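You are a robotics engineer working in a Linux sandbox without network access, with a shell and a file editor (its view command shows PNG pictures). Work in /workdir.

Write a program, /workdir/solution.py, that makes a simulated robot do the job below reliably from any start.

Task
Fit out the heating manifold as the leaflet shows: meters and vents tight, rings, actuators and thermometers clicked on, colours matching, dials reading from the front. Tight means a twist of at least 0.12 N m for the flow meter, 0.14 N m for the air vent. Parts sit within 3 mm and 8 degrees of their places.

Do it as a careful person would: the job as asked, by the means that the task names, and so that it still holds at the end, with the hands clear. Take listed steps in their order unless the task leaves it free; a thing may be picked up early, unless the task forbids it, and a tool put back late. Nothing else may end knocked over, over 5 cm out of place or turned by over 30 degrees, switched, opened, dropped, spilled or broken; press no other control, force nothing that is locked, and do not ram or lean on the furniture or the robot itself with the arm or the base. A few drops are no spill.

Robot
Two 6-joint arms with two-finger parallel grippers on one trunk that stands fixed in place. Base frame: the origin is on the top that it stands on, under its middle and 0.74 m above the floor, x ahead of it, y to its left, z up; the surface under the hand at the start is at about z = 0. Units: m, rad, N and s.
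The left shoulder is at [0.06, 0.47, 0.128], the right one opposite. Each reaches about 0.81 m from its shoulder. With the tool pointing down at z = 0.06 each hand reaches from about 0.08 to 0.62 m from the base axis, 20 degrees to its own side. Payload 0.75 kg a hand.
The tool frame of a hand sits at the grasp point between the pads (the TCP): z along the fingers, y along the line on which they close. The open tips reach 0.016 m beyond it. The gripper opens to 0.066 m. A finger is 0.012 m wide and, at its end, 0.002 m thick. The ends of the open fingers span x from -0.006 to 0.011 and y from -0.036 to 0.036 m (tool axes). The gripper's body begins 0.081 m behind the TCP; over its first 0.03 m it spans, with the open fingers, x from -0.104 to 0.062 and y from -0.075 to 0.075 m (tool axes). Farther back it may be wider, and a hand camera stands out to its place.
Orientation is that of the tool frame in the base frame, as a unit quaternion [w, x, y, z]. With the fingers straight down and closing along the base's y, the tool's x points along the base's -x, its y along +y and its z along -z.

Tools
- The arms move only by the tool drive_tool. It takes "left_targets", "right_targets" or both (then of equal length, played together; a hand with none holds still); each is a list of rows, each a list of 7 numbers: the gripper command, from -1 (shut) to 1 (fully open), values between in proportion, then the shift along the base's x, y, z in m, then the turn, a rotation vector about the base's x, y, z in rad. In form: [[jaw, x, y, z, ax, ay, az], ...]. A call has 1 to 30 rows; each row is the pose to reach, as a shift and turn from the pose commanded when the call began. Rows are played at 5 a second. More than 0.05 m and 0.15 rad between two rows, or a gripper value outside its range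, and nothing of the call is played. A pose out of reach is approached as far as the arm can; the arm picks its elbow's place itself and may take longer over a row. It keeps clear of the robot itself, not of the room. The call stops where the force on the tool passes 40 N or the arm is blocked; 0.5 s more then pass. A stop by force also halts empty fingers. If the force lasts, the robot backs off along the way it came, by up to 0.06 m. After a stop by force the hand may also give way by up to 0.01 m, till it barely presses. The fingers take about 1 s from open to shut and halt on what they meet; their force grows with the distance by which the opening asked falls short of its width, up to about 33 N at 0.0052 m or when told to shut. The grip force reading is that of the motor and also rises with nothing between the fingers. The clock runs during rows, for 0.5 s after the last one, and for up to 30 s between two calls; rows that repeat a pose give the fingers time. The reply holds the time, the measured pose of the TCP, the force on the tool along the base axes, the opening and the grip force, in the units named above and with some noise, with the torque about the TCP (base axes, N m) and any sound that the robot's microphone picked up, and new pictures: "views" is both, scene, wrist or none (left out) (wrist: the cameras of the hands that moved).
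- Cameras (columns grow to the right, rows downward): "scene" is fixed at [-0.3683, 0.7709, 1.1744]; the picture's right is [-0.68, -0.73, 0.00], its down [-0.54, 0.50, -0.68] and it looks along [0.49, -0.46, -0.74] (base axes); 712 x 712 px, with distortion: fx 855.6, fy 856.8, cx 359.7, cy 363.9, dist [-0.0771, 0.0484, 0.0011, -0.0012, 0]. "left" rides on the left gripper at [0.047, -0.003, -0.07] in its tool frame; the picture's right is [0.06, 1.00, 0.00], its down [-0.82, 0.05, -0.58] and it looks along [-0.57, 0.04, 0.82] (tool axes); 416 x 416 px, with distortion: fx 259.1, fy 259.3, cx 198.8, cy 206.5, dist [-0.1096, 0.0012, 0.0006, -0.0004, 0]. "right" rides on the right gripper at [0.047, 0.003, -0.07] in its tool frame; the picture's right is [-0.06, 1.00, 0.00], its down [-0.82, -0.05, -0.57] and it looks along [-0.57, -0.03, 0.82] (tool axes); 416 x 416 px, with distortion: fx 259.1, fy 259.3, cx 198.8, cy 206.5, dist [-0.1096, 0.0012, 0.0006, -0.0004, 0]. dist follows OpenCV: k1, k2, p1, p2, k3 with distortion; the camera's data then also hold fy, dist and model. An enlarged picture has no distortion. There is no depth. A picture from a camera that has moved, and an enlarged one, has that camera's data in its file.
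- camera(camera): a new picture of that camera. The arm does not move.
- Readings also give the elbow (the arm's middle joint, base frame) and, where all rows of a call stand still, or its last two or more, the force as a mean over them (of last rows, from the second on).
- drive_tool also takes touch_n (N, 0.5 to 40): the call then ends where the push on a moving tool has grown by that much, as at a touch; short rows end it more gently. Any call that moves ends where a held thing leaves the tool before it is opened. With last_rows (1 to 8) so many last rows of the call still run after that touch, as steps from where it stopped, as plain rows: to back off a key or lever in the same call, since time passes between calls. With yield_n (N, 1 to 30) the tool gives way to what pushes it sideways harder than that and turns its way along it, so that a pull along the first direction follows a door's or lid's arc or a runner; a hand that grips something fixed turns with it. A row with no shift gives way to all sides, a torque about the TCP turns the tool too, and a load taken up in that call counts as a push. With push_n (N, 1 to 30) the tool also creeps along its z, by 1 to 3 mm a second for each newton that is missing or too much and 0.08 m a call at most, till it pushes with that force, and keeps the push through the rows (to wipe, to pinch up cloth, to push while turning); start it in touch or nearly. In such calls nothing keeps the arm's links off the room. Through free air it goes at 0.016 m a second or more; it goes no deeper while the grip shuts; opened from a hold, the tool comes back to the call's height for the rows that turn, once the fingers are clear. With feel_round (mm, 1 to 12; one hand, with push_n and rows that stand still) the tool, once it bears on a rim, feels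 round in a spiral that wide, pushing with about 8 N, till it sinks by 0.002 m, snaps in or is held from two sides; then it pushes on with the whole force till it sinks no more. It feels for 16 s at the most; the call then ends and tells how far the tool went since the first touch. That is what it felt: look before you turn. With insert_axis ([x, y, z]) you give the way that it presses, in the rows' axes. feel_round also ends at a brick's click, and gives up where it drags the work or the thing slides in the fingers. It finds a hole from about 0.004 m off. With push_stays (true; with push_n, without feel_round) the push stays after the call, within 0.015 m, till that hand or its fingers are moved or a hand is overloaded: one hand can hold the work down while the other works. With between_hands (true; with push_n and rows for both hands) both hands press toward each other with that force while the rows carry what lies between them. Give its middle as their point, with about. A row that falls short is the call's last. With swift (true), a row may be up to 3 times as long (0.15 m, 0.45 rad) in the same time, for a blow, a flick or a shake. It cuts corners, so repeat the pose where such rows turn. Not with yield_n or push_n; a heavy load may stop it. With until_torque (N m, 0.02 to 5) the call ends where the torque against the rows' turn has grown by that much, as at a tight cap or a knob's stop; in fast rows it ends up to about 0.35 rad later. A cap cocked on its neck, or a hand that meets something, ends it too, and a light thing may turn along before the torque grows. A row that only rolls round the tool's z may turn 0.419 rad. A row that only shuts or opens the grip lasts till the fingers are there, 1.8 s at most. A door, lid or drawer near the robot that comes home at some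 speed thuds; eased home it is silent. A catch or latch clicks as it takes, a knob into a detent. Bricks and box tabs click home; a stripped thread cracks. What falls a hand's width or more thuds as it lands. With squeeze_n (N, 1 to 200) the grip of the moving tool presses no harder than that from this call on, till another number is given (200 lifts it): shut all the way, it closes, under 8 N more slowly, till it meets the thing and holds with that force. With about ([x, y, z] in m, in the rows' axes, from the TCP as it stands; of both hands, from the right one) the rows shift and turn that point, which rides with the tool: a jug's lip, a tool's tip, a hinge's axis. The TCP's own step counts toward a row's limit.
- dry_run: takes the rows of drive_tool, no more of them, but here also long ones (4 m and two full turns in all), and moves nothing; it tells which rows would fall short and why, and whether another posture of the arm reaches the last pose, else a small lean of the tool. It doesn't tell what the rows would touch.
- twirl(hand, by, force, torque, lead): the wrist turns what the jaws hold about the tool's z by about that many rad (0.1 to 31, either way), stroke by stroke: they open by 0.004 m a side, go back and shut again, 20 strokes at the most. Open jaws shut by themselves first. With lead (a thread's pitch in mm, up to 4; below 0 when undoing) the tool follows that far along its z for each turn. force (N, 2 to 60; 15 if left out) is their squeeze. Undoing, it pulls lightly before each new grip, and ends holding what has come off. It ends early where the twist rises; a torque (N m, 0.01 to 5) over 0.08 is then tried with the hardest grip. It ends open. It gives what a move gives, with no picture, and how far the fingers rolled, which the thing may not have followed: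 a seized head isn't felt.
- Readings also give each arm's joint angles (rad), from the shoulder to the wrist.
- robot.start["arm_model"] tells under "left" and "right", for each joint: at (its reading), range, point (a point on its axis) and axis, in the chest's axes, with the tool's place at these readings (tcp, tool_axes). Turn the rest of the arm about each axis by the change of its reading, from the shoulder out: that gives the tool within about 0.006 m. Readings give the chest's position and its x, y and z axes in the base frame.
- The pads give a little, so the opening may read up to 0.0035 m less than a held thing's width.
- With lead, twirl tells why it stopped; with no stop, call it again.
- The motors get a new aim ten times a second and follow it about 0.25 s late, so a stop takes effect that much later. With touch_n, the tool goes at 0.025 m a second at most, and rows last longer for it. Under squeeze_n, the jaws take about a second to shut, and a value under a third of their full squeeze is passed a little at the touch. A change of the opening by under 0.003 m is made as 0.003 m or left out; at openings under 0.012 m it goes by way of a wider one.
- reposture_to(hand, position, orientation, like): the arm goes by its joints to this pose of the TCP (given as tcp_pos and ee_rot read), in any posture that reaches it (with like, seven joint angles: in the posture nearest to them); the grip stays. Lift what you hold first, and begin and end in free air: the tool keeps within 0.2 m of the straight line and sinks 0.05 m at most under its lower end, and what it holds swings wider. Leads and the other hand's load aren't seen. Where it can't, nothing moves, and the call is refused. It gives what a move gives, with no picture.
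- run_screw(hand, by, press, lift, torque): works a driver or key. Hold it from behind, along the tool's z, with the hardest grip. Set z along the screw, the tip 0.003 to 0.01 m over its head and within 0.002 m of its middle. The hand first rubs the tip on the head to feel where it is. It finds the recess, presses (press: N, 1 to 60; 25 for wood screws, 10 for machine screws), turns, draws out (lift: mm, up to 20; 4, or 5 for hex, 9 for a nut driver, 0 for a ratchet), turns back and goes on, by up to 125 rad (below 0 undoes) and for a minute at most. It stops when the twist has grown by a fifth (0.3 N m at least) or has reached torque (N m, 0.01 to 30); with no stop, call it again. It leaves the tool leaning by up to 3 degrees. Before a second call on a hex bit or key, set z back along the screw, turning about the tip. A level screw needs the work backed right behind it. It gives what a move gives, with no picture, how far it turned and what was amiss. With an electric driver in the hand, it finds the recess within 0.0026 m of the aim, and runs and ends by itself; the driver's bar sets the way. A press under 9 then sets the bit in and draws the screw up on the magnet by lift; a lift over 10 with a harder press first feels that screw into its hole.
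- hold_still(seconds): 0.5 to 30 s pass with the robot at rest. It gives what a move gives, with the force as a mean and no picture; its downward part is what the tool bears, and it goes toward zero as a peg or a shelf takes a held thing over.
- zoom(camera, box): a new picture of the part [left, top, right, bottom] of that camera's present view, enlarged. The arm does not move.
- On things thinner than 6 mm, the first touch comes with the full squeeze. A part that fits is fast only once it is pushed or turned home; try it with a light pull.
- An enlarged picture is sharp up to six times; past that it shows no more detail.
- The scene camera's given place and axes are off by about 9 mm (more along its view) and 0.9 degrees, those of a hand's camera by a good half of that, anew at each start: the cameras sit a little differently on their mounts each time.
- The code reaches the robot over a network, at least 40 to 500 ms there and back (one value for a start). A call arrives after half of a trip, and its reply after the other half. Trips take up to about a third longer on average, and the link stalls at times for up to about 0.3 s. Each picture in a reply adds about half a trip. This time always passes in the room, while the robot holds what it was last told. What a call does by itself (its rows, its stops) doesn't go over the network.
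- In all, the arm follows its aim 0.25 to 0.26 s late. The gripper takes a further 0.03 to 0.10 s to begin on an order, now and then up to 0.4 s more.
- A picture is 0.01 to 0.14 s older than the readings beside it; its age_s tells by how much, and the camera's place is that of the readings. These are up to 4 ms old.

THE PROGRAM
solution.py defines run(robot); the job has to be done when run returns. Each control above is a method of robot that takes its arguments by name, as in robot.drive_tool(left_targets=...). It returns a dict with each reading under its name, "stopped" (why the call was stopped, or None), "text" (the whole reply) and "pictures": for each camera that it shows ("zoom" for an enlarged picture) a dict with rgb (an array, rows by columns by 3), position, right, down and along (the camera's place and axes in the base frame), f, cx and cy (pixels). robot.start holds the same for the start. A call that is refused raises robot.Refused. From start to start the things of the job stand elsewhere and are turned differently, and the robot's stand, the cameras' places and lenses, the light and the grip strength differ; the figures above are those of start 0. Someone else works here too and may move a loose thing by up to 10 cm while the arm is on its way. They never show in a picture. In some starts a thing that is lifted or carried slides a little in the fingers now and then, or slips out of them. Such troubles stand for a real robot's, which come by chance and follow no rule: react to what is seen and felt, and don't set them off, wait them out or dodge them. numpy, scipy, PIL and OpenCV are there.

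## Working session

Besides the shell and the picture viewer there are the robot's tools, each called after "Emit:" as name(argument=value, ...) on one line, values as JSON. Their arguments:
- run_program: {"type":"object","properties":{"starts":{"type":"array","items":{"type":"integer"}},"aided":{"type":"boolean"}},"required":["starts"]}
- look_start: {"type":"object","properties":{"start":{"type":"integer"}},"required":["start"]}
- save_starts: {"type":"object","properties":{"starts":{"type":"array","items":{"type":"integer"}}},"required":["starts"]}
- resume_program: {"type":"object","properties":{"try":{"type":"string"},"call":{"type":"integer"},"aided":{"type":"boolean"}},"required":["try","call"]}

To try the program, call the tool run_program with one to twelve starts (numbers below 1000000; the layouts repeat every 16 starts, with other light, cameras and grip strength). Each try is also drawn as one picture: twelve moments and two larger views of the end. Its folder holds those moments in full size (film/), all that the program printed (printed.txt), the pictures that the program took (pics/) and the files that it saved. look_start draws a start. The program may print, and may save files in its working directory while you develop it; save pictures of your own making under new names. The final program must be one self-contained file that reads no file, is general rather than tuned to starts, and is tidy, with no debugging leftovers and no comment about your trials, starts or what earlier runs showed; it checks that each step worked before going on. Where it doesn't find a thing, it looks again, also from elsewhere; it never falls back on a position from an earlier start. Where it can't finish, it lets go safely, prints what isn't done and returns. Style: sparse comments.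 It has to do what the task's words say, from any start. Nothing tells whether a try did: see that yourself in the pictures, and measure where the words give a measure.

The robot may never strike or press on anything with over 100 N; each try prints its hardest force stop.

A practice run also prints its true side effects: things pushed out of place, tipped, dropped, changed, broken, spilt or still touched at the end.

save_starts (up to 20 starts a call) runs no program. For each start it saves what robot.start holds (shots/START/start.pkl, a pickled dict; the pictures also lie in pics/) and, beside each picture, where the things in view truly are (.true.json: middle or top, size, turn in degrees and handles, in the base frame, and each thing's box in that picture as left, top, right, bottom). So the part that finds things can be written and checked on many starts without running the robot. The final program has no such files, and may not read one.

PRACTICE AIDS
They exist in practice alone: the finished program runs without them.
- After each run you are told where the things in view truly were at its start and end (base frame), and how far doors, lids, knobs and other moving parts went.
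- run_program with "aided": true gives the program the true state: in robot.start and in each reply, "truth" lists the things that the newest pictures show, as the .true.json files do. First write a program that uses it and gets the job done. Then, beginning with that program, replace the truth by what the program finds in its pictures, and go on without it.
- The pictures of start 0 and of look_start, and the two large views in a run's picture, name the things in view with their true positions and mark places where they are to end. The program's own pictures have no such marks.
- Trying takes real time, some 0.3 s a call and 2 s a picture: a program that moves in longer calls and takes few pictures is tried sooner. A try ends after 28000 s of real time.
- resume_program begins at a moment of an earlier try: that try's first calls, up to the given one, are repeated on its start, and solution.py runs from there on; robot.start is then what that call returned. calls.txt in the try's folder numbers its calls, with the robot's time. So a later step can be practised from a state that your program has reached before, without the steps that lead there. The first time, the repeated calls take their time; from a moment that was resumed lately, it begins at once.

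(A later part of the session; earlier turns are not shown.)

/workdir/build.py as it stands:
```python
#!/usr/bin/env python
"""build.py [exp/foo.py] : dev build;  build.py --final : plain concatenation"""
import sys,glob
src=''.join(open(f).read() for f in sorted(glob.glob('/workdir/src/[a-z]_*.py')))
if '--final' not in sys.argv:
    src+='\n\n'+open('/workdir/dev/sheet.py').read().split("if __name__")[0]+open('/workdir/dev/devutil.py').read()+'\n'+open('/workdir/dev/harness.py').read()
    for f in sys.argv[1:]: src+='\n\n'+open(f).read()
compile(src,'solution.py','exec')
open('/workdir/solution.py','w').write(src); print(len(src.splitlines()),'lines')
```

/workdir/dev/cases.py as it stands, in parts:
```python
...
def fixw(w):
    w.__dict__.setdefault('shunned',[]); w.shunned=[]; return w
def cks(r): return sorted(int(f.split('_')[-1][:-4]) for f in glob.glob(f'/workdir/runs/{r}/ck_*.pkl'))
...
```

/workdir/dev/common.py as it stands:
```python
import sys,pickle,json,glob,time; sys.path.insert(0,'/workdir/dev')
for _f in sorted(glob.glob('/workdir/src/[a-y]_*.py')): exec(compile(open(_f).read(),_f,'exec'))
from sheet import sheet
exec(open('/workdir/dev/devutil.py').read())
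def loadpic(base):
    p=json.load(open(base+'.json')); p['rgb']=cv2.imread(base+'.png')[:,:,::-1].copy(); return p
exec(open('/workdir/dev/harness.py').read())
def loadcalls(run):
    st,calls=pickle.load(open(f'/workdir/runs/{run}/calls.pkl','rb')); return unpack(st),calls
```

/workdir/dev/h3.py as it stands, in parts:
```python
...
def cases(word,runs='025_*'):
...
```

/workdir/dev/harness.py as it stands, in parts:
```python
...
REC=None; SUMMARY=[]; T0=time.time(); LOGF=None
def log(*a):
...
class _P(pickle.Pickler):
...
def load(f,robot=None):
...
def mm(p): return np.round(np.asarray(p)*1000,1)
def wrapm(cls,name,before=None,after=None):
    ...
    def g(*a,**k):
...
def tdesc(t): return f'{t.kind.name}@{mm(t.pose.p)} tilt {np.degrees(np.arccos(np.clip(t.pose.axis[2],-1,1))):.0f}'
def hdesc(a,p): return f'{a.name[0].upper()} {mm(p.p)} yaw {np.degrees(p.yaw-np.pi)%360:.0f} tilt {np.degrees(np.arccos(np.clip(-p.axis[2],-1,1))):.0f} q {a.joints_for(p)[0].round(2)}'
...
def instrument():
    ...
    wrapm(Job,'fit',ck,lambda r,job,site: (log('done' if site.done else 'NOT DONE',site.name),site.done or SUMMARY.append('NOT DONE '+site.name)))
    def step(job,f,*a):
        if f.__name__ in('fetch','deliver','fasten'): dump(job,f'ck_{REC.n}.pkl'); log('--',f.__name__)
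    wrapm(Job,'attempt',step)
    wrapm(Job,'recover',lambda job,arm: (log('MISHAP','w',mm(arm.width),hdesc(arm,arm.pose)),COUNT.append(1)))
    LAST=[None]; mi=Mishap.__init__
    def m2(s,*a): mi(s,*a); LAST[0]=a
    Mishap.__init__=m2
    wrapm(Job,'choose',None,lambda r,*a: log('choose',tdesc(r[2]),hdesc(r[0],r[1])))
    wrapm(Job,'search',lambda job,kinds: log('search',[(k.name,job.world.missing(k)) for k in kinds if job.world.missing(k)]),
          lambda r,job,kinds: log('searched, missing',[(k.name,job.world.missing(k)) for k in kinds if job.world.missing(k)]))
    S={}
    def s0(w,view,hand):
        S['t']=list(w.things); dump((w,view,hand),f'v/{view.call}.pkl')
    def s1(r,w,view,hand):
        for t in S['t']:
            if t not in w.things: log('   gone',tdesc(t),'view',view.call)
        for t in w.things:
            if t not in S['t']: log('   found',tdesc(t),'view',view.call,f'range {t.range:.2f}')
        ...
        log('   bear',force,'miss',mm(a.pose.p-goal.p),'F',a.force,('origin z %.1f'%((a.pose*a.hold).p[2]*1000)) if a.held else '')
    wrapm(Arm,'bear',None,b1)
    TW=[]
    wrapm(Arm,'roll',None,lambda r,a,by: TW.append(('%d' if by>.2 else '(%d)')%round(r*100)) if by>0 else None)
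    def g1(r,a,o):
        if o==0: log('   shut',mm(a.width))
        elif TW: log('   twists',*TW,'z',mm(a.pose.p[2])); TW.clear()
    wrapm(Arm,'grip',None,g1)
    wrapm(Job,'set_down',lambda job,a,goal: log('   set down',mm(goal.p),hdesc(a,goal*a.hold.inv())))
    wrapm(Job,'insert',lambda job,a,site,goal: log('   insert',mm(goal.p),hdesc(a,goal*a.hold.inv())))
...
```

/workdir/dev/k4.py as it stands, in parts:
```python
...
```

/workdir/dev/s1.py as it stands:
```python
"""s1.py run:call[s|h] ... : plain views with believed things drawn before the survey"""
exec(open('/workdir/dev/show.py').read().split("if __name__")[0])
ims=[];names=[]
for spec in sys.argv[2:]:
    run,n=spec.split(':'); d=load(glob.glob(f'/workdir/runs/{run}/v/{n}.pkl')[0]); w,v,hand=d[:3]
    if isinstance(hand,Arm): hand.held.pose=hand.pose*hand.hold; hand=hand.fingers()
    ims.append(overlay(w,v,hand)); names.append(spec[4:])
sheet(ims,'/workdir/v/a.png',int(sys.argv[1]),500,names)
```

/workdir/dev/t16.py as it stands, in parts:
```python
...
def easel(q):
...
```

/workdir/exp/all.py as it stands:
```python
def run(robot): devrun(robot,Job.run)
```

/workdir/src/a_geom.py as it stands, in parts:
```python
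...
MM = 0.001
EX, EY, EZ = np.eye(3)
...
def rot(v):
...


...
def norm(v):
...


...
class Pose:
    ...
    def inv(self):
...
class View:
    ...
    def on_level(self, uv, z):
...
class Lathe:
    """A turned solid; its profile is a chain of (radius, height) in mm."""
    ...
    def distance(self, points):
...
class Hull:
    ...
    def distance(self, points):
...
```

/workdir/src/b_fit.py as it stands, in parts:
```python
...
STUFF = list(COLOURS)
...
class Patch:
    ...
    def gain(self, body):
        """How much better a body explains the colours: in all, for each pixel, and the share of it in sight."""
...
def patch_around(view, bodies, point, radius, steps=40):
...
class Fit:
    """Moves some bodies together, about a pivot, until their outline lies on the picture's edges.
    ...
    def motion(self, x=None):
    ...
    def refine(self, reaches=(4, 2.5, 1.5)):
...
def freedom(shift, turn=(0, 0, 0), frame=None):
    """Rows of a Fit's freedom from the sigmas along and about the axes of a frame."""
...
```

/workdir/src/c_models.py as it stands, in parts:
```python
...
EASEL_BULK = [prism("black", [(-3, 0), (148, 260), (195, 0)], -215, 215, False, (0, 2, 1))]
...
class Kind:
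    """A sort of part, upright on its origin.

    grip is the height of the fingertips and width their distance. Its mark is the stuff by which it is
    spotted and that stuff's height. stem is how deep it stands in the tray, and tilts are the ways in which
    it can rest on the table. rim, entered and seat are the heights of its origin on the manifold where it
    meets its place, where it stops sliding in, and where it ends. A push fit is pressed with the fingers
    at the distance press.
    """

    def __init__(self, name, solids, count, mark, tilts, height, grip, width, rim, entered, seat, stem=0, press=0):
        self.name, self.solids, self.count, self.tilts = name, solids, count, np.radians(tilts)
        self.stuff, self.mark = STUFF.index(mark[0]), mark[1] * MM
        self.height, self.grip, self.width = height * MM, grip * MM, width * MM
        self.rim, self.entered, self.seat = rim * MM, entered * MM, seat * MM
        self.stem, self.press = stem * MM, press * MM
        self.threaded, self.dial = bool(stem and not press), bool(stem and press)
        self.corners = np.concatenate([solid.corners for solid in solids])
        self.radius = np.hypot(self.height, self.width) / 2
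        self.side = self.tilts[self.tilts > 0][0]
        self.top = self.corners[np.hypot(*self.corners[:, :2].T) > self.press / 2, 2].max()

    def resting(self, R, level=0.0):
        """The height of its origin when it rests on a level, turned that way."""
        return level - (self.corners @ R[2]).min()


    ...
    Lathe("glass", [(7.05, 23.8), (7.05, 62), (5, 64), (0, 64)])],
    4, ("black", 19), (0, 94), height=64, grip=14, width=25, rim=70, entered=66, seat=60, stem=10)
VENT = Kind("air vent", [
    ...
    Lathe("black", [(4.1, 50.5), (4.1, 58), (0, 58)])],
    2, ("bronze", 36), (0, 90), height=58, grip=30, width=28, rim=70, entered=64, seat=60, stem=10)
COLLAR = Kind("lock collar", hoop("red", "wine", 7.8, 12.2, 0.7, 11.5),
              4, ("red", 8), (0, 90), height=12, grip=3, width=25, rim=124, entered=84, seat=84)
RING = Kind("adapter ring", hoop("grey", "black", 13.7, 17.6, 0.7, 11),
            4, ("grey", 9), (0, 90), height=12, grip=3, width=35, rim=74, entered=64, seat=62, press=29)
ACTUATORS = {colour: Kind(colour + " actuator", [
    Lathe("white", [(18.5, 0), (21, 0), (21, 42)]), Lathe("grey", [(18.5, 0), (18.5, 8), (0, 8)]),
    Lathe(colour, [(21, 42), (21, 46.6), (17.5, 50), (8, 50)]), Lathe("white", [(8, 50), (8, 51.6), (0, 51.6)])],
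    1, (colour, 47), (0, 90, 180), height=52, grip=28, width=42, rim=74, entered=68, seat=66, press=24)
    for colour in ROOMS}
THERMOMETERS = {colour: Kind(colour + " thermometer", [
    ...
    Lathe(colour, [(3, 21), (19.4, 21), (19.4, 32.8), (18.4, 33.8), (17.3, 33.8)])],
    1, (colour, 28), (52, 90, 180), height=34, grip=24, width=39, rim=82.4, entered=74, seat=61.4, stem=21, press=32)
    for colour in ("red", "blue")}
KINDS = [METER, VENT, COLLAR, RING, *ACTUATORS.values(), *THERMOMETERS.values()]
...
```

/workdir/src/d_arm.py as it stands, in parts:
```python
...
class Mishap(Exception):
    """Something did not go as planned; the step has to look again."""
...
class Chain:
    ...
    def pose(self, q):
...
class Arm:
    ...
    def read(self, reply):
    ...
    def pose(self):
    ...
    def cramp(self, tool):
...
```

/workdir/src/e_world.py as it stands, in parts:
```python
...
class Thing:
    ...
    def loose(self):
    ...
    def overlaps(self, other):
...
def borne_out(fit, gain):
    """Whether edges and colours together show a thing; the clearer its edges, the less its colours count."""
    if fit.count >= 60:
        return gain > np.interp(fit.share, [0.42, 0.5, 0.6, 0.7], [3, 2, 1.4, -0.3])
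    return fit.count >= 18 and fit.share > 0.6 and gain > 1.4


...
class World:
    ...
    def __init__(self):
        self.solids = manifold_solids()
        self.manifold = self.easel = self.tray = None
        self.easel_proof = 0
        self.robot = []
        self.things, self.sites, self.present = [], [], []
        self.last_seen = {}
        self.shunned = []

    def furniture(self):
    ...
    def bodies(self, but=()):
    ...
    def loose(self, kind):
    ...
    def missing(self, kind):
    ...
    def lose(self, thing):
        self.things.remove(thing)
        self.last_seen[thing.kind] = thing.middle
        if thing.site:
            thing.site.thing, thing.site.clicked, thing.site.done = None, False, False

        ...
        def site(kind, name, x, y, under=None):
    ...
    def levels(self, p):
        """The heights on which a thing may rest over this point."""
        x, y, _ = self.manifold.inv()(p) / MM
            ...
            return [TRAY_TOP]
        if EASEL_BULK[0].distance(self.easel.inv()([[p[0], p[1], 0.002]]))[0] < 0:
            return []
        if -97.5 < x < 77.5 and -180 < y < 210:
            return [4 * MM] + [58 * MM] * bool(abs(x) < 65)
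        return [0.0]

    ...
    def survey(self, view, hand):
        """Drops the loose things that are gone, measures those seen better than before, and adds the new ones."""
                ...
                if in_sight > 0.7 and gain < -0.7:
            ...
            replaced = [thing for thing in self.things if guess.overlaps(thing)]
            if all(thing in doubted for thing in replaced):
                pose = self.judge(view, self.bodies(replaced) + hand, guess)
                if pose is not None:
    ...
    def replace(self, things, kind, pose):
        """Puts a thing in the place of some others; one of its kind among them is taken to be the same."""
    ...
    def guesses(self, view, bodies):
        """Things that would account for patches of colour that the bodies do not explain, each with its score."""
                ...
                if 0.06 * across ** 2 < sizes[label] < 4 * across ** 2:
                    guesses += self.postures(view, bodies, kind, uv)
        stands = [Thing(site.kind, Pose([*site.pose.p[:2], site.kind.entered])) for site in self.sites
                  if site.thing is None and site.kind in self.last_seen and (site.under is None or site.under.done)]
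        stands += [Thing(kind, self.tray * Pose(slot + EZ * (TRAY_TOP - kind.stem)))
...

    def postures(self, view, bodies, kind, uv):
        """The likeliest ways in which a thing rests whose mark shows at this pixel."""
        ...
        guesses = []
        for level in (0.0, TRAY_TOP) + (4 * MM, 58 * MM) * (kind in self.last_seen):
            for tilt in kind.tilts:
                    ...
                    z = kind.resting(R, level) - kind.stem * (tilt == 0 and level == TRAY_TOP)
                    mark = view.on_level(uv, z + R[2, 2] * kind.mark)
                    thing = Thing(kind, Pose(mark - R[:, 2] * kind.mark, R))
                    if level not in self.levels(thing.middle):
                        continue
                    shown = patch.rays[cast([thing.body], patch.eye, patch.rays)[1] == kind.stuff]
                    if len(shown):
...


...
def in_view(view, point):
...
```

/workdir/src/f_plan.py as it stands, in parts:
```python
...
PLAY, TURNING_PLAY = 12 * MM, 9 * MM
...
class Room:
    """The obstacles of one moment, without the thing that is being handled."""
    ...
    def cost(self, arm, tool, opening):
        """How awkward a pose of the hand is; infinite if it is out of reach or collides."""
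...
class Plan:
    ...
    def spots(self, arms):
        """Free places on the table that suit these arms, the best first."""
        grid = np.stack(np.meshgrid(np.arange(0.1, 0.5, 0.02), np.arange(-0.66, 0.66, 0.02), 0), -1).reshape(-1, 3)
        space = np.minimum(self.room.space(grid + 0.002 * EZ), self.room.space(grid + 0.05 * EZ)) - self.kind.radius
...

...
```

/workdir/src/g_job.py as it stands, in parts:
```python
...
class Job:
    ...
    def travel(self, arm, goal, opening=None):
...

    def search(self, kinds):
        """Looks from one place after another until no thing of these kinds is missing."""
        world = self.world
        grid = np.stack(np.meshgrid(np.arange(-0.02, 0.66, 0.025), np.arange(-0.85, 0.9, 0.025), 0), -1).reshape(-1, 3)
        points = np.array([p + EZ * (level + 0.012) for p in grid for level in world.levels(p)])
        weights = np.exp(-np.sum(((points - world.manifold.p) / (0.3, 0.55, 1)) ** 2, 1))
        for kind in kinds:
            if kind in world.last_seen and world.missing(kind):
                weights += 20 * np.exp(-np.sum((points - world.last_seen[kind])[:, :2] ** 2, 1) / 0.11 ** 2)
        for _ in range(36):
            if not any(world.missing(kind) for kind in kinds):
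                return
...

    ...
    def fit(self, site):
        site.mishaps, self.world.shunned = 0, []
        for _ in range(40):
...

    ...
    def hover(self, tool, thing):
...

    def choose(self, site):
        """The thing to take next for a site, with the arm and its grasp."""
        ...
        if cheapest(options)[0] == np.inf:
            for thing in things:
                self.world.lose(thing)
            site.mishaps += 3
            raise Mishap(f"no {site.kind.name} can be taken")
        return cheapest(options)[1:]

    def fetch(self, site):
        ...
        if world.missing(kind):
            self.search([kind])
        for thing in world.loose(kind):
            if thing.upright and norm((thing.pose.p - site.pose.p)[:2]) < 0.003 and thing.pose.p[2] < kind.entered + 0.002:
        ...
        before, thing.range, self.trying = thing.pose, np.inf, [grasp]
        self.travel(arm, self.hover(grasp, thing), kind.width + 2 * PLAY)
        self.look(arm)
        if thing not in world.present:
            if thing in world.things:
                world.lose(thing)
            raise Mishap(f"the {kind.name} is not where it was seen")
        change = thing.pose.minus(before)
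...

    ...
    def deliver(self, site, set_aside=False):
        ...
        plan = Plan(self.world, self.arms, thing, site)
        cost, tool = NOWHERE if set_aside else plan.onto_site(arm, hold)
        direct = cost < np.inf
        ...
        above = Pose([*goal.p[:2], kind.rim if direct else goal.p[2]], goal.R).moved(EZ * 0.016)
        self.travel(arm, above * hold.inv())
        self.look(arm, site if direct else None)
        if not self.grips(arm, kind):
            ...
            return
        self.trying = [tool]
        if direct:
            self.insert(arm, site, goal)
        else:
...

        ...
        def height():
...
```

```bash
cd /workdir; export OMP_NUM_THREADS=1 OPENBLAS_NUM_THREADS=1; cat dev/dr.py | head -30; python dev/dr.py 029 | grep -v -i "recovered\|done" | cut -c1-200 | head -40
```

```text
import sys,glob,re
for f in sorted(glob.glob(f'/workdir/runs/{sys.argv[1]}*/log.txt')):
    L=open(f).read().split('\n')
    for i,l in enumerate(L):
        if 'DROP' not in l and not ('STOPPED' in l and 'left the tool' in l and len(sys.argv)>2): continue
        m=re.search(r'DROP (.*?)@(\[.*?\])',l); kind=m[1] if m else ''; found=''; ms=[]; n=0
        for x in L[i+1:]:
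            if not found and ('found '+kind) in x: found=re.sub(r'\s+',' ',x.split('@')[1].split('view')[0])
            if 'PRINT' in x and 'test drop' not in x: ms.append(re.sub(r'.*after: ','',x)[:28])
            n+='choose' in x
            if re.search(r'\] (done|NOT DONE)',x): break
        print(f.split('/')[-2][9:],l.split()[0][1:],kind,m and re.sub(r'\s+',' ',m[2]),'->',found or 'NEVER FOUND',n,'ok' if '] done' in x else 'FAIL',{k:ms.count(k) for k in ms} or '')
18 201 flow meter [413.4 303.8 110.3] -> [417. 307. 18.1] tilt 0  1 ok 
18 713 air vent [333.8 487.6 59.6] -> [349.2 496.2 41.9] tilt 90  2 ok 
18 904 lock collar [284.1 208.7 148.5] -> [275.6 233. 16.2] tilt 90  1 ok 
18 1077 adapter ring [ 192.5 -102. 109.8] -> NEVER FOUND 1 ok 
18 1188 yellow actuator [ 155.8 -179.9 112.7] -> NEVER FOUND 0 FAIL {'no yellow actuator can be ta': 11}
19 108 flow meter [354.1 281. 51. ] -> [353.2 280.4 17.9] tilt 0  1 ok 
19 709 air vent [279. 433.7 52.6] -> [279. 433.6 18.1] tilt 0  1 ok 
19 855 lock collar [452.9 426.2 148.5] -> [452.2 421. -0.7] tilt 0  1 ok 
19 896 lock collar [378. 180.5 149. ] -> [357.3 179. -0.7] tilt 0  1 ok 
19 933 lock collar [387.9 158.3 81.2] -> [387.5 154. 12.2] tilt 90  8 ok 
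19 1125 adapter ring [ 185.9 -117.1 148.5] -> [ 138.8 -407.6 17.6] tilt 90  1 ok 
19 1233 adapter ring [ 193.2 -269.9 11.4] -> [ 190.9 -268.9 -0.7] tilt 0  1 ok 
19 1277 adapter ring [ 187.8 -117.7 94.9] -> [ 51.3 -575.9 17.6] tilt 90  8 FAIL {'no adapter ring can be taken': 3, 'the adapter ring is not wher': 1, 'no free way': 7}
19 1536 green actuator [259.4 -4.3 150.5] -> NEVER FOUND 0 FAIL {'no green actuator can be tak': 11, 'no free way': 4}
19 2912 orange actuator [222.6 -21.7 148.1] -> [ -6.6 333. 21. ] tilt 90  0 FAIL {'no orange actuator can be ta': 11}
19 3017 red thermometer [306.2 273.6 110.3] -> [315.6 228.6 33.8] tilt 180  0 FAIL {'no red thermometer can be ta': 11}
19 3099 blue thermometer [291.4 274.7 91.1] -> [291.5 275.4 7. ] tilt 0  2 ok {'the blue thermometer is not ': 1}
19 4791 purple actuator [ 377.8 -311.8 34.9] -> [ 364. -299.2 21. ] tilt 90  2 ok 
20 239 flow meter [365.1 117.5 109.4] -> [398.7 120. 13.9] tilt 94  1 ok 
20 992 air vent [271.5 421.8 81. ] -> [275.8 415.9 18.2] tilt 0  3 ok 
20 1141 lock collar [ 334.8 -102.8 149.8] -> NEVER FOUND 2 ok 
20 1694 lock collar [101.6 38.6 43.9] -> [110. 42.6 -0.7] tilt 0  1 ok 
20 1968 lock collar [477. 221.1 150.1] -> [441. 225.9 -0.7] tilt 0  1 ok 
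20 2156 adapter ring [ 172.1 -305. 18.4] -> NEVER FOUND 1 ok 
20 2255 green actuator [ 359.6 -267.7 90.9] -> [ 365. -281.6 21.1] tilt 90  19 FAIL 
20 2616 orange actuator [ 351.6 -215.6 148.4] -> NEVER FOUND 0 FAIL {'no orange actuator can be ta': 11}
20 3959 purple actuator [ 392.9 -245. 152.1] -> [ 527.6 -429.3 21.2] tilt 90  2 ok 
20 4036 red thermometer [318. 201.3 109.1] -> [322.5 209.3 2.4] tilt 52  1 ok 
20 4076 blue thermometer [246. 245.8 148. ] -> [262.9 259.4 19.6] tilt 90  3 ok {'no blue thermometer can be t': 1}
22 63 flow meter [370.3 250.3 108.9] -> [392.1 145.9 13.8] tilt 94  1 ok 
22 293 flow meter [291.9 624. 75.7] -> [294.7 799.2 14. ] tilt 94  2 ok 
22 497 air vent [396.3 393.4 148.8] -> [356.8 370. 17.9] tilt 90  1 ok 
22 952 adapter ring [ 262.9 -103.5 24. ] -> [ 253.9 -104. -0.8] tilt 0  1 ok 
22 1092 orange actuator [ 166.3 -175.7 106.5] -> [ 284.2 -279. 21.3] tilt 90  2 ok 
22 1153 purple actuator [274.4 -80.3 84. ] -> [129.6 114.2 20.9] tilt 90  2 ok 
23 248 flow meter [426. 245.6 111. ] -> [493.9 214.9 13.8] tilt 94  1 ok 
23 1049 air vent [346.1 319.2 44.3] -> [331. 314.7 41.9] tilt 90  2 ok 
23 1229 air vent [155. 19.2 82.8] -> [131.6 11.1 13.8] tilt 90  1 FAIL {'no free way': 13}
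23 1361 air vent [137.6 11.5 216.4] -> [141.5 9. 13.9] tilt 90  1 ok 
23 1397 adapter ring [ 282.7 -236.1 109.3] -> [ 283. -246.5 -0.7] tilt 0  2 ok {'the adapter ring is not wher': 1}
```

```bash
cd /workdir; export OMP_NUM_THREADS=1 OPENBLAS_NUM_THREADS=1; python dev/dr.py 029 | grep FAIL | cut -c1-170 | tail -n +9; python - <<'E'
exec(open('/workdir/dev/cases.py').read())
# true resting places of the never-found things
for r,n,key in (('18',1188,'yellow'),('19',1536,'green'),('20',2616,'orange')):
    st,calls=loadcalls('029_start'+r); out=[]
    for c in calls:
        if c[0]>n and isinstance(c[3],dict) and c[3].get('truth'):
            T=c[3]['truth']; T=T.get('things') if isinstance(T,dict) else T
            for t in T:
                if key in t['name'] and 'actuator' in t['name']: out.append((c[0],t['centre'],t.get('tilt')))
    print(r,len(out),out[:4])
E
```

```text
25 1518 red thermometer [375.3 250. 108.9] -> NEVER FOUND 0 FAIL {'no red thermometer can be ta': 11}
26 483 flow meter [486.4 538.4 112.1] -> [558.1 675.5 13.9] tilt 94  18 FAIL {'no flow meter can be taken': 1}
26 1510 adapter ring [ 340. -290.2 97.7] -> [ 315.3 -281. 17.6] tilt 90  19 FAIL 
26 1946 orange actuator [336.5 -35.2 151.7] -> [331. -64. 67.6] tilt 56  4 FAIL {'no orange actuator can be ta': 9, 'no free way': 1, 'the orange actuator is not w': 2}
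27 425 flow meter [421.6 392.4 78.8] -> [358.4 341.2 13.9] tilt 94  0 FAIL {'no flow meter can be taken': 11}
28 1472 green actuator [ 327.7 -163.3 152.4] -> NEVER FOUND 0 FAIL {'no green actuator can be tak': 11}
28 2878 orange actuator [ 409.7 -355.2 92.1] -> NEVER FOUND 0 FAIL {'no orange actuator can be ta': 11}
18 992 [(1224, [-0.026, -0.148, 0.021], 90), (1225, [-0.026, -0.148, 0.021], 90), (1226, [-0.026, -0.148, 0.021], 90), (1227, [-0.026, -0.148, 0.021], 90)]
19 3373 [(1537, [0.265, 0.11, 0.034], 175), (1538, [0.266, 0.11, 0.03], 180), (1539, [0.266, 0.11, 0.03], 180), (1540, [0.266, 0.11, 0.03], 180)]
20 2203 [(2617, [0.368, -0.522, 0.039], 171), (2618, [0.368, -0.534, 0.026], 180), (2619, [0.368, -0.534, 0.026], 180), (2620, [0.368, -0.534, 0.026], 180)]
```

```bash
cd /workdir; python - <<'E'
import json,glob,collections,numpy as np
D=collections.defaultdict(list)
for s in range(100,180):
    for f in glob.glob(f'shots/{s}/**/*.true.json',recursive=True):
        T=json.load(open(f)); T=T['things'] if isinstance(T,dict) else T
        for t in T:
            if not any(k in t['name'] for k in ('meter','vent','collar','ring','actuator','manifold','tray','leaflet','valve','label')) or 'spring' in t['name']:
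                D[t['name']].append((s%16,tuple(np.round(t.get('centre',t.get('top',[0,0,0])),2)),tuple(np.round(t.get('size',[0]),2))))
for k,v in D.items(): print(k,[(a,[float(x) for x in b],[float(x) for x in c]) for a,b,c in sorted(set(v))][:16])
E
```

```text
(no output)
```

```bash
cd /workdir; export OMP_NUM_THREADS=1; ls shots/100 shots/100/pics | head -20; python - <<'E'
import cv2,glob,numpy as np
ims=[]
for s in range(112,128):
    f=glob.glob(f'shots/{s}/pics/*scene.png')[0]; im=cv2.resize(cv2.imread(f),(420,420),interpolation=cv2.INTER_AREA); cv2.putText(im,str(s%16),(4,20),0,0.7,(0,255,255),2); ims.append(im)
cv2.imwrite('v/a.png',np.vstack([np.hstack(ims[k:k+4]) for k in range(0,16,4)]))
E
```

```text
shots/100:
pics
start.pkl

shots/100/pics:
000_left.json
000_left.png
000_left.true.json
000_right.json
000_right.png
000_right.true.json
000_scene.json
000_scene.png
000_scene.true.json
```

View /workdir/v/a.png

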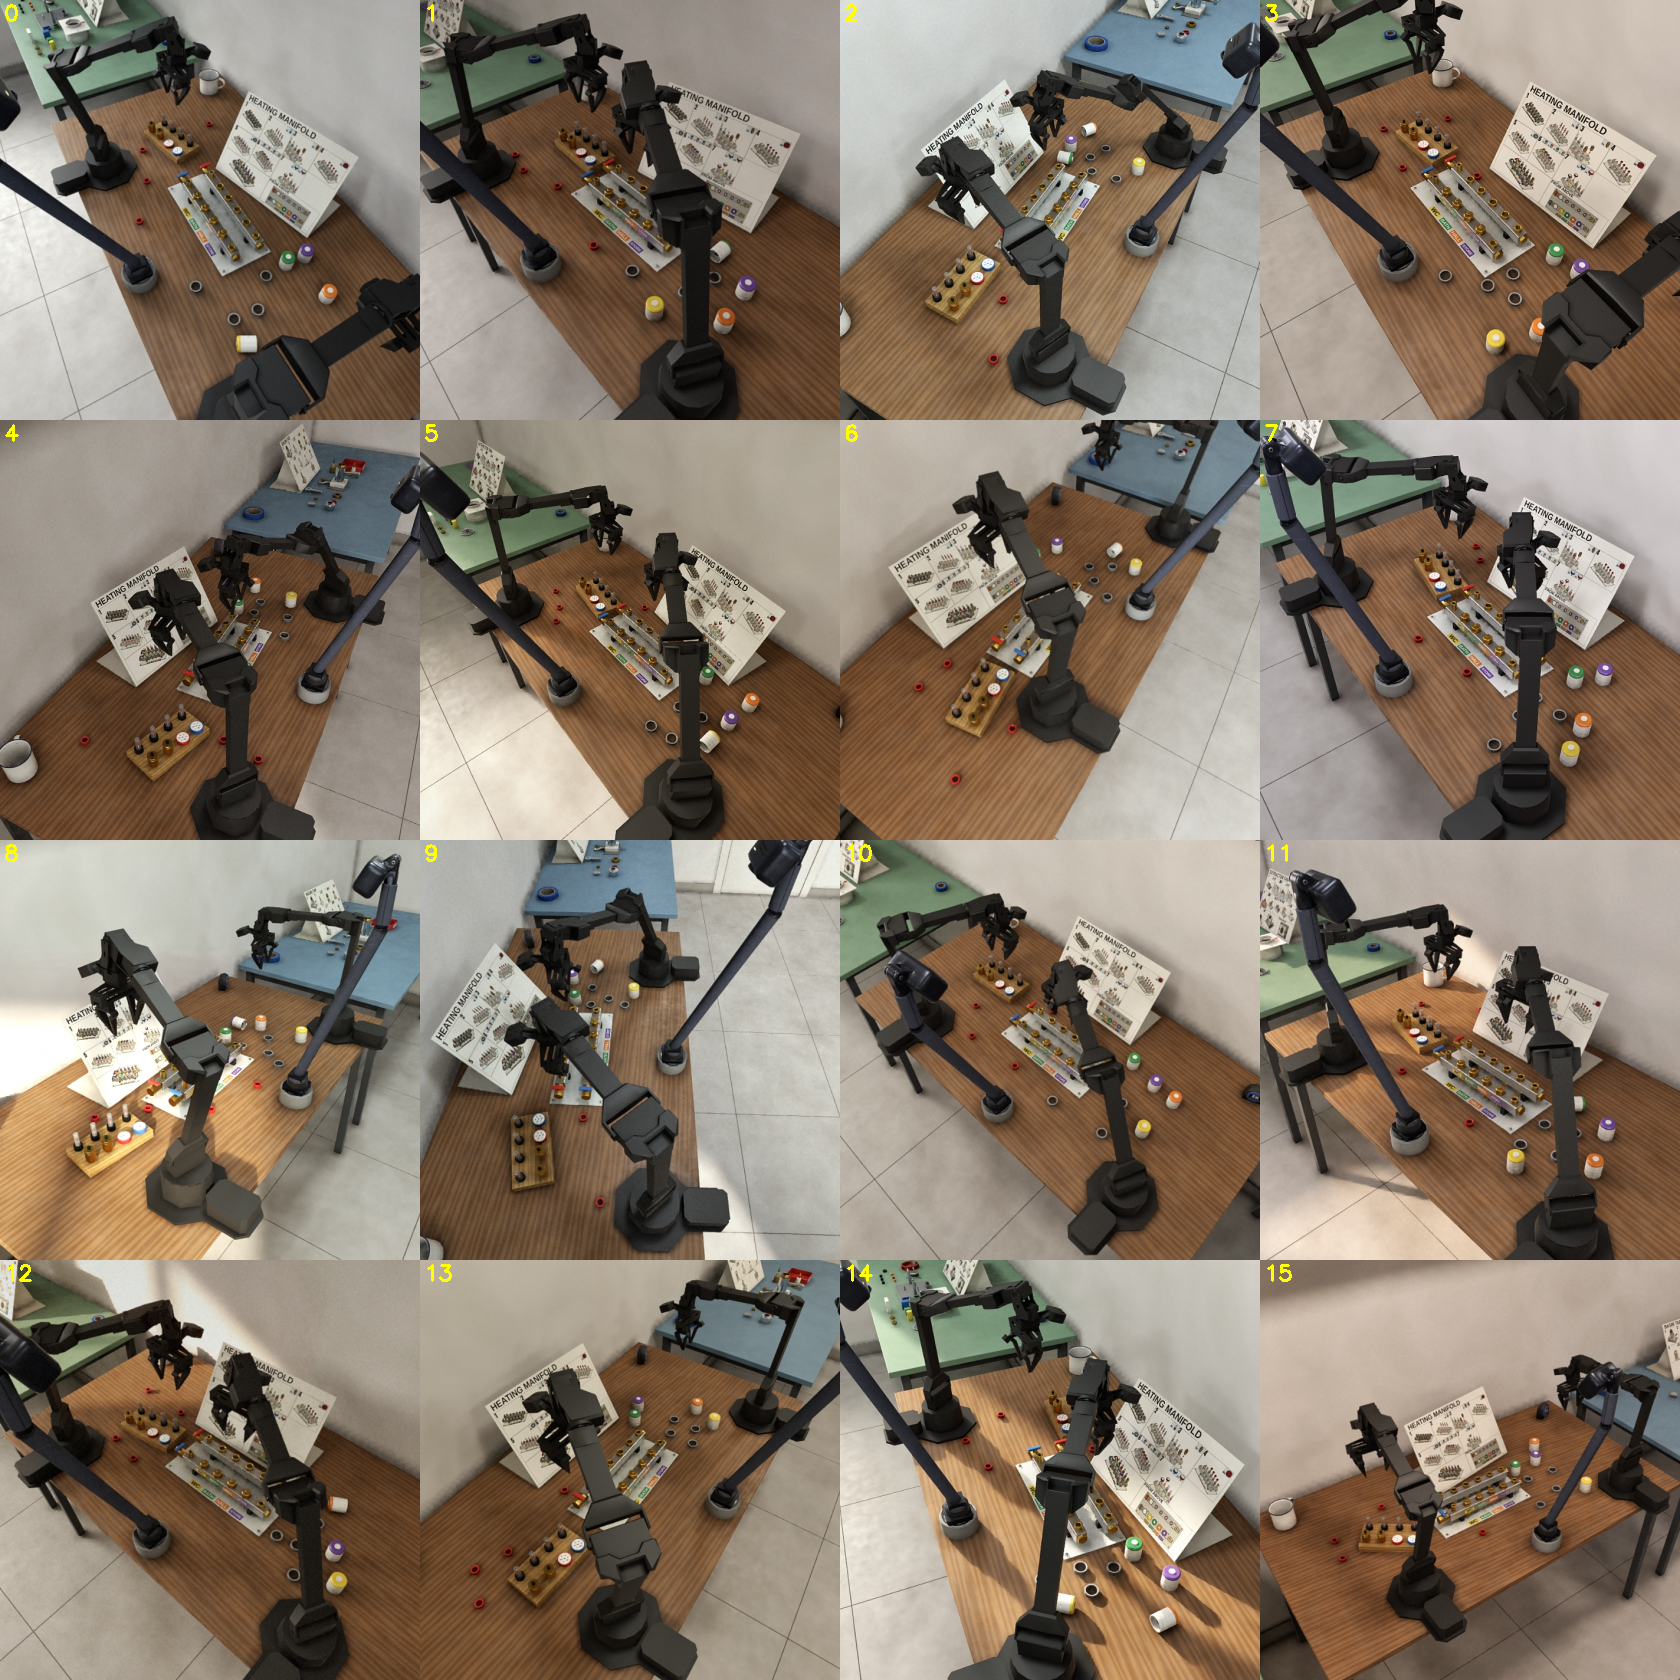

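```bash
cd /workdir; export OMP_NUM_THREADS=1 OPENBLAS_NUM_THREADS=1; cat > dev/sub.py <<'E'
def sub(f,a,b,n=1):
    s=open(f).read(); assert s.count(a)>=1,(f,a); assert n!=1 or s.count(a)==1,(f,a,s.count(a)); open(f,'w').write(s.replace(a,b))
def between(f,a,b,new):
    s=open(f).read(); i=s.index(a); j=s.index(b,i); open(f,'w').write(s[:i]+new+s[j:])
E
python - <<'E'
exec(open('dev/sub.py').read())
F='src/f_plan.py'
sub(F,"np.arange(-0.66, 0.66, 0.02)","np.arange(-0.56, 0.57, 0.02)")
F='src/c_models.py'
sub(F,'''    grip is the height of the fingertips and width their distance. Its mark is the stuff by which it is
    spotted and that stuff's height. stem is how deep it stands in the tray, and tilts are the ways in which
    it can rest on the table.''','''    grip is the height of the fingertips and width their distance. Its marks are the stuffs by which it is
    spotted, with their heights. stem is how deep it stands in the tray, and tilts are the ways in which
    it can rest on the table.''')
sub(F,"count, mark, tilts,","count, marks, tilts,")
sub(F,"        self.stuff, self.mark = STUFF.index(mark[0]), mark[1] * MM\n","        self.marks = [(STUFF.index(stuff), z * MM) for stuff, z in marks.items()]\n")
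sub(F,'("black", 19), (0, 94)','{"black": 19}, (0, 94)')
sub(F,'("bronze", 36)','{"bronze": 36}')
sub(F,'("red", 8)','{"red": 8}')
sub(F,'("grey", 9)','{"grey": 9}')
sub(F,'''    1, (colour, 47), (0, 90, 180), height=52, grip=28, width=42, rim=74, entered=68, seat=66, press=24)
''','''    1, {colour: 47, "white": 18}, (0, 90, 180), height=52, grip=28, width=42, rim=74, entered=68, seat=66, press=24)
''')
sub(F,'(colour, 28)','{colour: 28}')
F='src/e_world.py'
sub(F,'''        self.last_seen = {}
        self.shunned = []
''','''        self.lost = {kind: [] for kind in KINDS}
        # Poses of a hand that went wrong, and things that could not be had, while working on the present site.
        self.shunned, self.letdowns = [], []
''')
sub(F,"        self.last_seen[thing.kind] = thing.middle\n","        self.lost[thing.kind].append(thing.middle)\n")
sub(F,'''        if EASEL_BULK[0].distance(self.easel.inv()([[p[0], p[1], 0.002]]))[0] < 0:
            return []
''','''        for solids, pose, margin in [(EASEL_BULK, self.easel, 0)] + [(*body, 0.02) for body in self.robot]:
            if solids[0].distance(pose.inv()([[p[0], p[1], 0.002]]))[0] < margin:
                return []
''')
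sub(F,'''            if all(thing in doubted for thing in replaced):
''','''            given_up = sum(thing.kind is guess.kind and guess.overlaps(thing) for thing in self.letdowns) > 1
            if all(thing in doubted for thing in replaced) and not given_up:
''')
sub(F,'''        for kind in kinds:
            marked = near & (whole.misfit[:, kind.stuff] < np.minimum(usual - 1, 0))
''','''        for kind, (stuff, height) in [(kind, mark) for kind in kinds for mark in kind.marks[:2 if self.lost[kind] else 1]]:
            marked = near & (whole.misfit[:, stuff] < np.minimum(usual - 1, 0))
''')
sub(F,"self.postures(view, bodies, kind, uv)","self.postures(view, bodies, kind, uv, stuff, height)")
sub(F,"site.kind in self.last_seen and","self.lost[site.kind] and")
sub(F,"def postures(self, view, bodies, kind, uv):","def postures(self, view, bodies, kind, uv, stuff, height):")
sub(F,"(kind in self.last_seen)","bool(self.lost[kind])")
sub(F,"kind.mark)","height)"); sub(F,"* kind.mark, R","* height, R"); sub(F,"== kind.stuff]","== stuff]")
F='src/g_job.py'
sub(F,"    def search(self, kinds):","    def search(self, kinds, looks=36):")
sub(F,'''        for kind in kinds:
            if kind in world.last_seen and world.missing(kind):
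                weights += 20 * np.exp(-np.sum((points - world.last_seen[kind])[:, :2] ** 2, 1) / 0.11 ** 2)
        for _ in range(36):
''','''        for lost in [lost for kind in kinds if world.missing(kind) for lost in world.lost[kind]]:
            distances = np.linalg.norm((points - lost)[:, :2], axis=1)
            weights += 20 * np.exp(-(distances / 0.11) ** 2) + np.exp(-(distances / 0.3) ** 2)
        for _ in range(looks):
''')
sub(F,"np.arange(-0.02, 0.66, 0.025)","np.arange(-0.05, 0.66, 0.025)")
sub(F,"site.mishaps, self.world.shunned = 0, []","site.mishaps, self.world.shunned, self.world.letdowns = 0, [], []")
sub(F,'''            for thing in things:
                self.world.lose(thing)
            site.mishaps += 3
''','''            for thing in things:
                self.give_up(thing)
            site.mishaps += 0 if things else 5
''')
sub(F,'''    def choose(self, site):''','''    def give_up(self, thing):
        self.world.letdowns.append(thing)
        if thing in self.world.things:
            self.world.lose(thing)

    def choose(self, site):''')
sub(F,"            self.search([kind])\n","            self.search([kind], 4 if world.loose(kind) else 36)\n")
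sub(F,'''        self.travel(arm, self.hover(grasp, thing), kind.width + 2 * PLAY)
''','''        above, wide = self.hover(grasp, thing), kind.width + 2 * PLAY
        self.travel(arm, above, wide if Room(world, thing).cost(arm, above, wide) < np.inf else kind.width + PLAY)
''')
sub(F,'''            if thing in world.things:
                world.lose(thing)
            raise Mishap(f"the {kind.name} is not where''','''            self.give_up(thing)
            raise Mishap(f"the {kind.name} is not where''')
sub(F,"NOWHERE if set_aside else","NOWHERE if set_aside or kind is not site.kind else")
sub(F,'''        self.travel(arm, above * hold.inv())
''','''        self.trying = [tool]
        self.travel(arm, above * hold.inv())
''')
sub(F,'''        self.trying = [tool]
        if direct:''','''        if direct:''')
sub('dev/cases.py',"w.shunned=[]; return w","w.shunned=[]; w.letdowns=[]; w.__dict__.setdefault('lost',{k:([w.last_seen[k]] if k in w.__dict__.get('last_seen',{}) else []) for k in KINDS}); return w")
E
grep -n "last_seen\|kind.stuff\|kind.mark\b" src/*.py; cat > dev/k7.py <<'E'
exec(open('/workdir/dev/cases.py').read())
for r,n,key in (('19',1536,'green'),('20',2616,'orange'),('28',1472,'green'),('28',2878,'orange')):
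    r='029_start'+r; vs=sorted(c for c in (int(os.path.basename(g)[:-4]) for g in glob.glob(f'/workdir/runs/{r}/v/*[0-9].pkl')) if c>n)[:14]; out=[]
    st,calls=loadcalls(r); tr=None
    for c in calls:
        if n+3<c[0]<n+100 and isinstance(c[3],dict) and c[3].get('truth'):
            T=c[3]['truth']; T=T.get('things') if isinstance(T,dict) else T
            tr=next(((t['centre'],t.get('tilt')) for t in T if key in t['name'] and 'actuator' in t['name']),tr)
    print(r,n,'true',tr)
    for c in vs:
        w,view,hand=load(f'runs/{r}/v/{c}.pkl'); fixw(w); old=list(w.things); t=time.time(); w.survey(view,hand)
        vis=tr and in_view(view,np.array(tr[0])) and round(norm(view.pose.p-tr[0]),2)
        new=[tdesc(t) for t in w.things if t not in old]
        if vis or new: print('   ',c,vis,new,round(time.time()-t,1))
E
python dev/k7.py
```

```text
029_start19 1536 true ([0.266, 0.11, 0.03], 180)
    1545 0.32 [] 0.9
    1548 0.35 [] 0.9
    1551 0.29 [] 0.5
    1554 0.44 [] 0.7
    1559 0.3 ['adapter ring@[253.9 155.8  75.7] tilt 90'] 0.4
    1562 0.24 [] 0.4
    1571 0.51 [] 0.5
    1574 0.28 [] 0.9
    1581 0.37 [] 0.4
029_start20 2616 true ([0.368, -0.534, 0.026], 180)
    2644 0.28 ['green actuator@[ 354.9 -522.1   51.7] tilt 180'] 0.5
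    2646 0.51 [] 0.5
    2658 0.24 ['green actuator@[ 354.5 -522.4   51.6] tilt 180'] 0.3
    2664 0.39 [] 1.5
029_start28 1472 true ([0.42, -0.15, 0.026], 180)
    1480 0.26 [] 0.4
    1482 0.35 [] 0.3
    1485 0.35 [] 0.3
    1504 0.3 ['green actuator@[ 370.8 -142.7   51.5] tilt 180'] 0.5
    1506 0.46 [] 0.2
029_start28 2878 true ([0.344, -0.257, 0.026], 180)
    2886 0.26 [] 0.2
    2888 0.23 ['green actuator@[ 293.9 -249.6   51.6] tilt 180'] 0.3
    2894 0.31 ['green actuator@[ 296.7 -247.9   51.6] tilt 180'] 0.5
    2920 0.56 [] 0.3
    2923 0.36 ['orange actuator@[ 376.2 -153.9   51.9] tilt 180'] 0.7
    2926 0.38 ['green actuator@[ 299.3 -248.8   51.6] tilt 180'] 0.3
```

```bash
cd /workdir; export OMP_NUM_THREADS=1 OPENBLAS_NUM_THREADS=1; sed -i 's/"white": 18}/"grey": 6}/' src/c_models.py; python dev/k7.py | grep -v "\[\]"; python dev/s1.py 3 029_start19:1562 029_start19:1551 029_start28:1480 029_start28:2886 029_start20:2658 029_start19:1574
```

```text
029_start19 1536 true ([0.266, 0.11, 0.03], 180)
    1559 0.3 ['adapter ring@[253.9 155.8  75.7] tilt 90'] 0.5
029_start20 2616 true ([0.368, -0.534, 0.026], 180)
    2644 0.28 ['green actuator@[ 354.7 -522.2   51.9] tilt 180'] 0.5
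    2658 0.24 ['green actuator@[ 354.6 -522.4   51.7] tilt 180'] 0.3
029_start28 1472 true ([0.42, -0.15, 0.026], 180)
029_start28 2878 true ([0.344, -0.257, 0.026], 180)
    2888 0.23 ['green actuator@[ 293.9 -249.6   51.7] tilt 180'] 0.3
    2894 0.31 ['green actuator@[ 293.  -250.7   51.7] tilt 180'] 0.4
    2926 0.38 ['orange actuator@[ 294.3 -249.2   51.9] tilt 180'] 0.4
```

View /workdir/v/a.png

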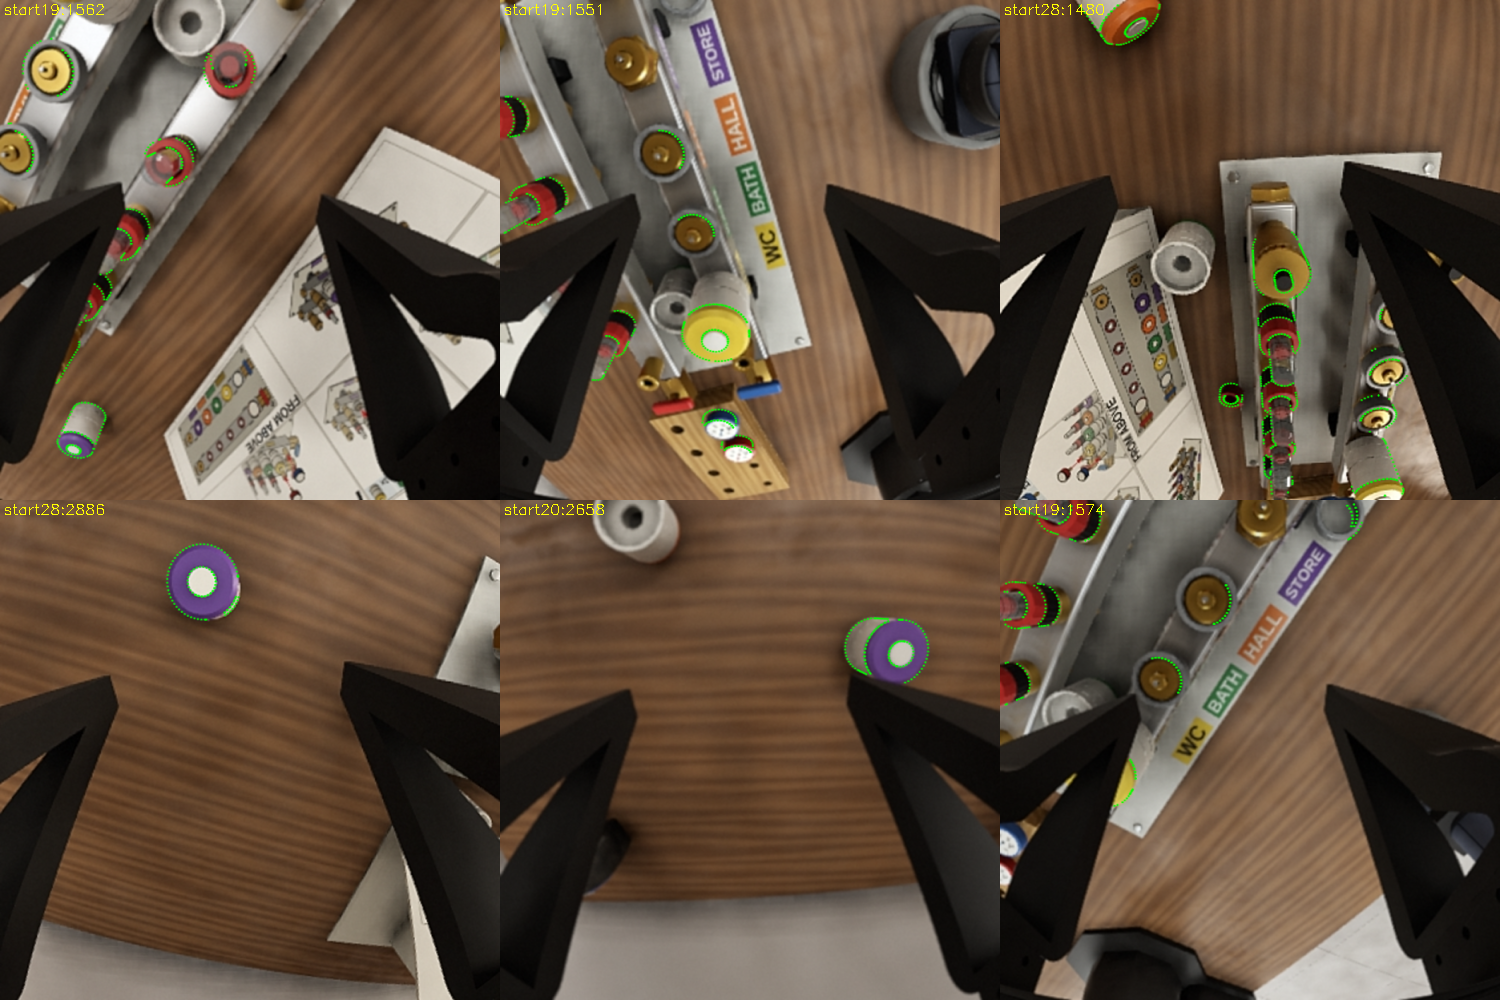

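```bash
cd /workdir; export OMP_NUM_THREADS=1 OPENBLAS_NUM_THREADS=1; sed -i 's/"grey": 6}/"white": 14}/' src/c_models.py; python - <<'E'
exec(open('dev/sub.py').read())
sub('src/c_models.py','''Lathe("white", [(18.5, 0), (21, 0), (21, 42)]), Lathe("grey", [(18.5, 0), (18.5, 8), (0, 8)]),''','''Lathe("white", [(7, 8), (18.5, 8), (18.5, 0), (21, 0), (21, 42)]), Lathe("grey", [(7, 8), (0, 8)]),''')
E
python dev/k7.py | grep -v "\[\]"; python - <<'E'
exec(open('/workdir/dev/cases.py').read())
w,v,hand=load('runs/029_start28/v/1480.pkl'); fixw(w)
k=ACTUATORS['green']; p=v.on_level(np.array([183,262])*416/500,0.052)
th=Thing(k,Pose(p,rot(EY*np.pi))); others=w.bodies()+hand
patch=patch_around(v,others,th.middle,k.radius+0.004)
fit=Fit(v,[th.body]+others,[0],th.middle,freedom([0.004,0.004,0.0004]),2.5); pose=fit.search((7,4),500).refine().motion()*th.pose
print(fit.count,fit.share,patch.gain((k.solids,pose)),w.levels(pose.p),[tdesc(g[1]) for g in w.guesses(v,others)])
E
```

```text
029_start19 1536 true ([0.266, 0.11, 0.03], 180)
    1559 0.3 ['adapter ring@[253.9 155.8  75.7] tilt 90'] 0.4
029_start20 2616 true ([0.368, -0.534, 0.026], 180)
    2644 0.28 ['green actuator@[ 354.8 -522.1   51.8] tilt 180'] 0.4
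    2658 0.24 ['green actuator@[ 354.5 -522.4   51.6] tilt 180'] 0.3
029_start28 1472 true ([0.42, -0.15, 0.026], 180)
    1504 0.3 ['green actuator@[ 370.8 -142.8   51.6] tilt 180'] 0.4
029_start28 2878 true ([0.344, -0.257, 0.026], 180)
    2888 0.23 ['green actuator@[ 293.9 -249.6   51.7] tilt 180'] 0.3
    2894 0.31 ['orange actuator@[ 294.4 -249.7   51.8] tilt 180'] 0.4
    2926 0.38 ['orange actuator@[ 294.8 -249.2   51.8] tilt 180'] 0.3
36 1.0 (np.float64(3000.183506292493), np.float32(1.177211), np.float64(1.0)) [0.0] ['green actuator@[ 361.1 -161.9   21. ] tilt 90', 'green actuator@[ 358.6 -145.6   51.6] tilt 180', 'green actuator@[159.5  53.4   0. ] tilt 0', 'green actuator@[200.3 -21.1  58. ] tilt 0', 'green actuator@[205.1 -51.1  79. ] tilt 90', 'green actuator@[212.  -42.6 109.6] tilt 180']
```

```bash
cd /workdir; export OMP_NUM_THREADS=1 OPENBLAS_NUM_THREADS=1; python - <<'E'
exec(open('dev/sub.py').read())
sub('src/e_world.py',"fit.share > 0.6 and gain > 1.4","fit.share > 0.6 and gain > np.interp(fit.share, [0.8, 0.95], [1.4, 1])")
sub('dev/harness.py',"    wrapm(Job,'set_down',","    def pm(r,a,tool,op):\n        if REC.calls and REC.calls[-1][1]=='dry_run' and S.get('dry')!=REC.n: S['dry']=REC.n; log('   permits',r,'cramp',mm(a.cramp(tool)),hdesc(a,tool),str(REC.calls[-1][3].get('text'))[:110])\n    wrapm(Arm,'permits',None,pm)\n    wrapm(Job,'set_down',")
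sub('dev/harness.py',"def step(job,f,*a):","def step(job,f,*a):")
sub('dev/harness.py',"lambda job,kinds: log('search'","lambda job,kinds,*a: log('search'")
sub('dev/harness.py',"lambda r,job,kinds: log(","lambda r,job,kinds,*a: log(")
E
python -m pyflakes --version 2>/dev/null; python dev/k4.py | cut -c1-200 | head -9; python build.py exp/all.py
```

```text
2269 linesTraceback (most recent call last):
  File "/workdir/dev/k4.py", line 6, in <module>
    t=time.time(); a,g,th=job.choose(site); plan=Plan(job.world,job.arms,th,site); hold=g.inv()*th.pose
                          ~~~~~~~~~~^^^^^^
  File "/workdir/src/g_job.py", line 210, in choose
    raise Mishap(f"no {site.kind.name} can be taken")
Mishap: no lock collar can be taken
```

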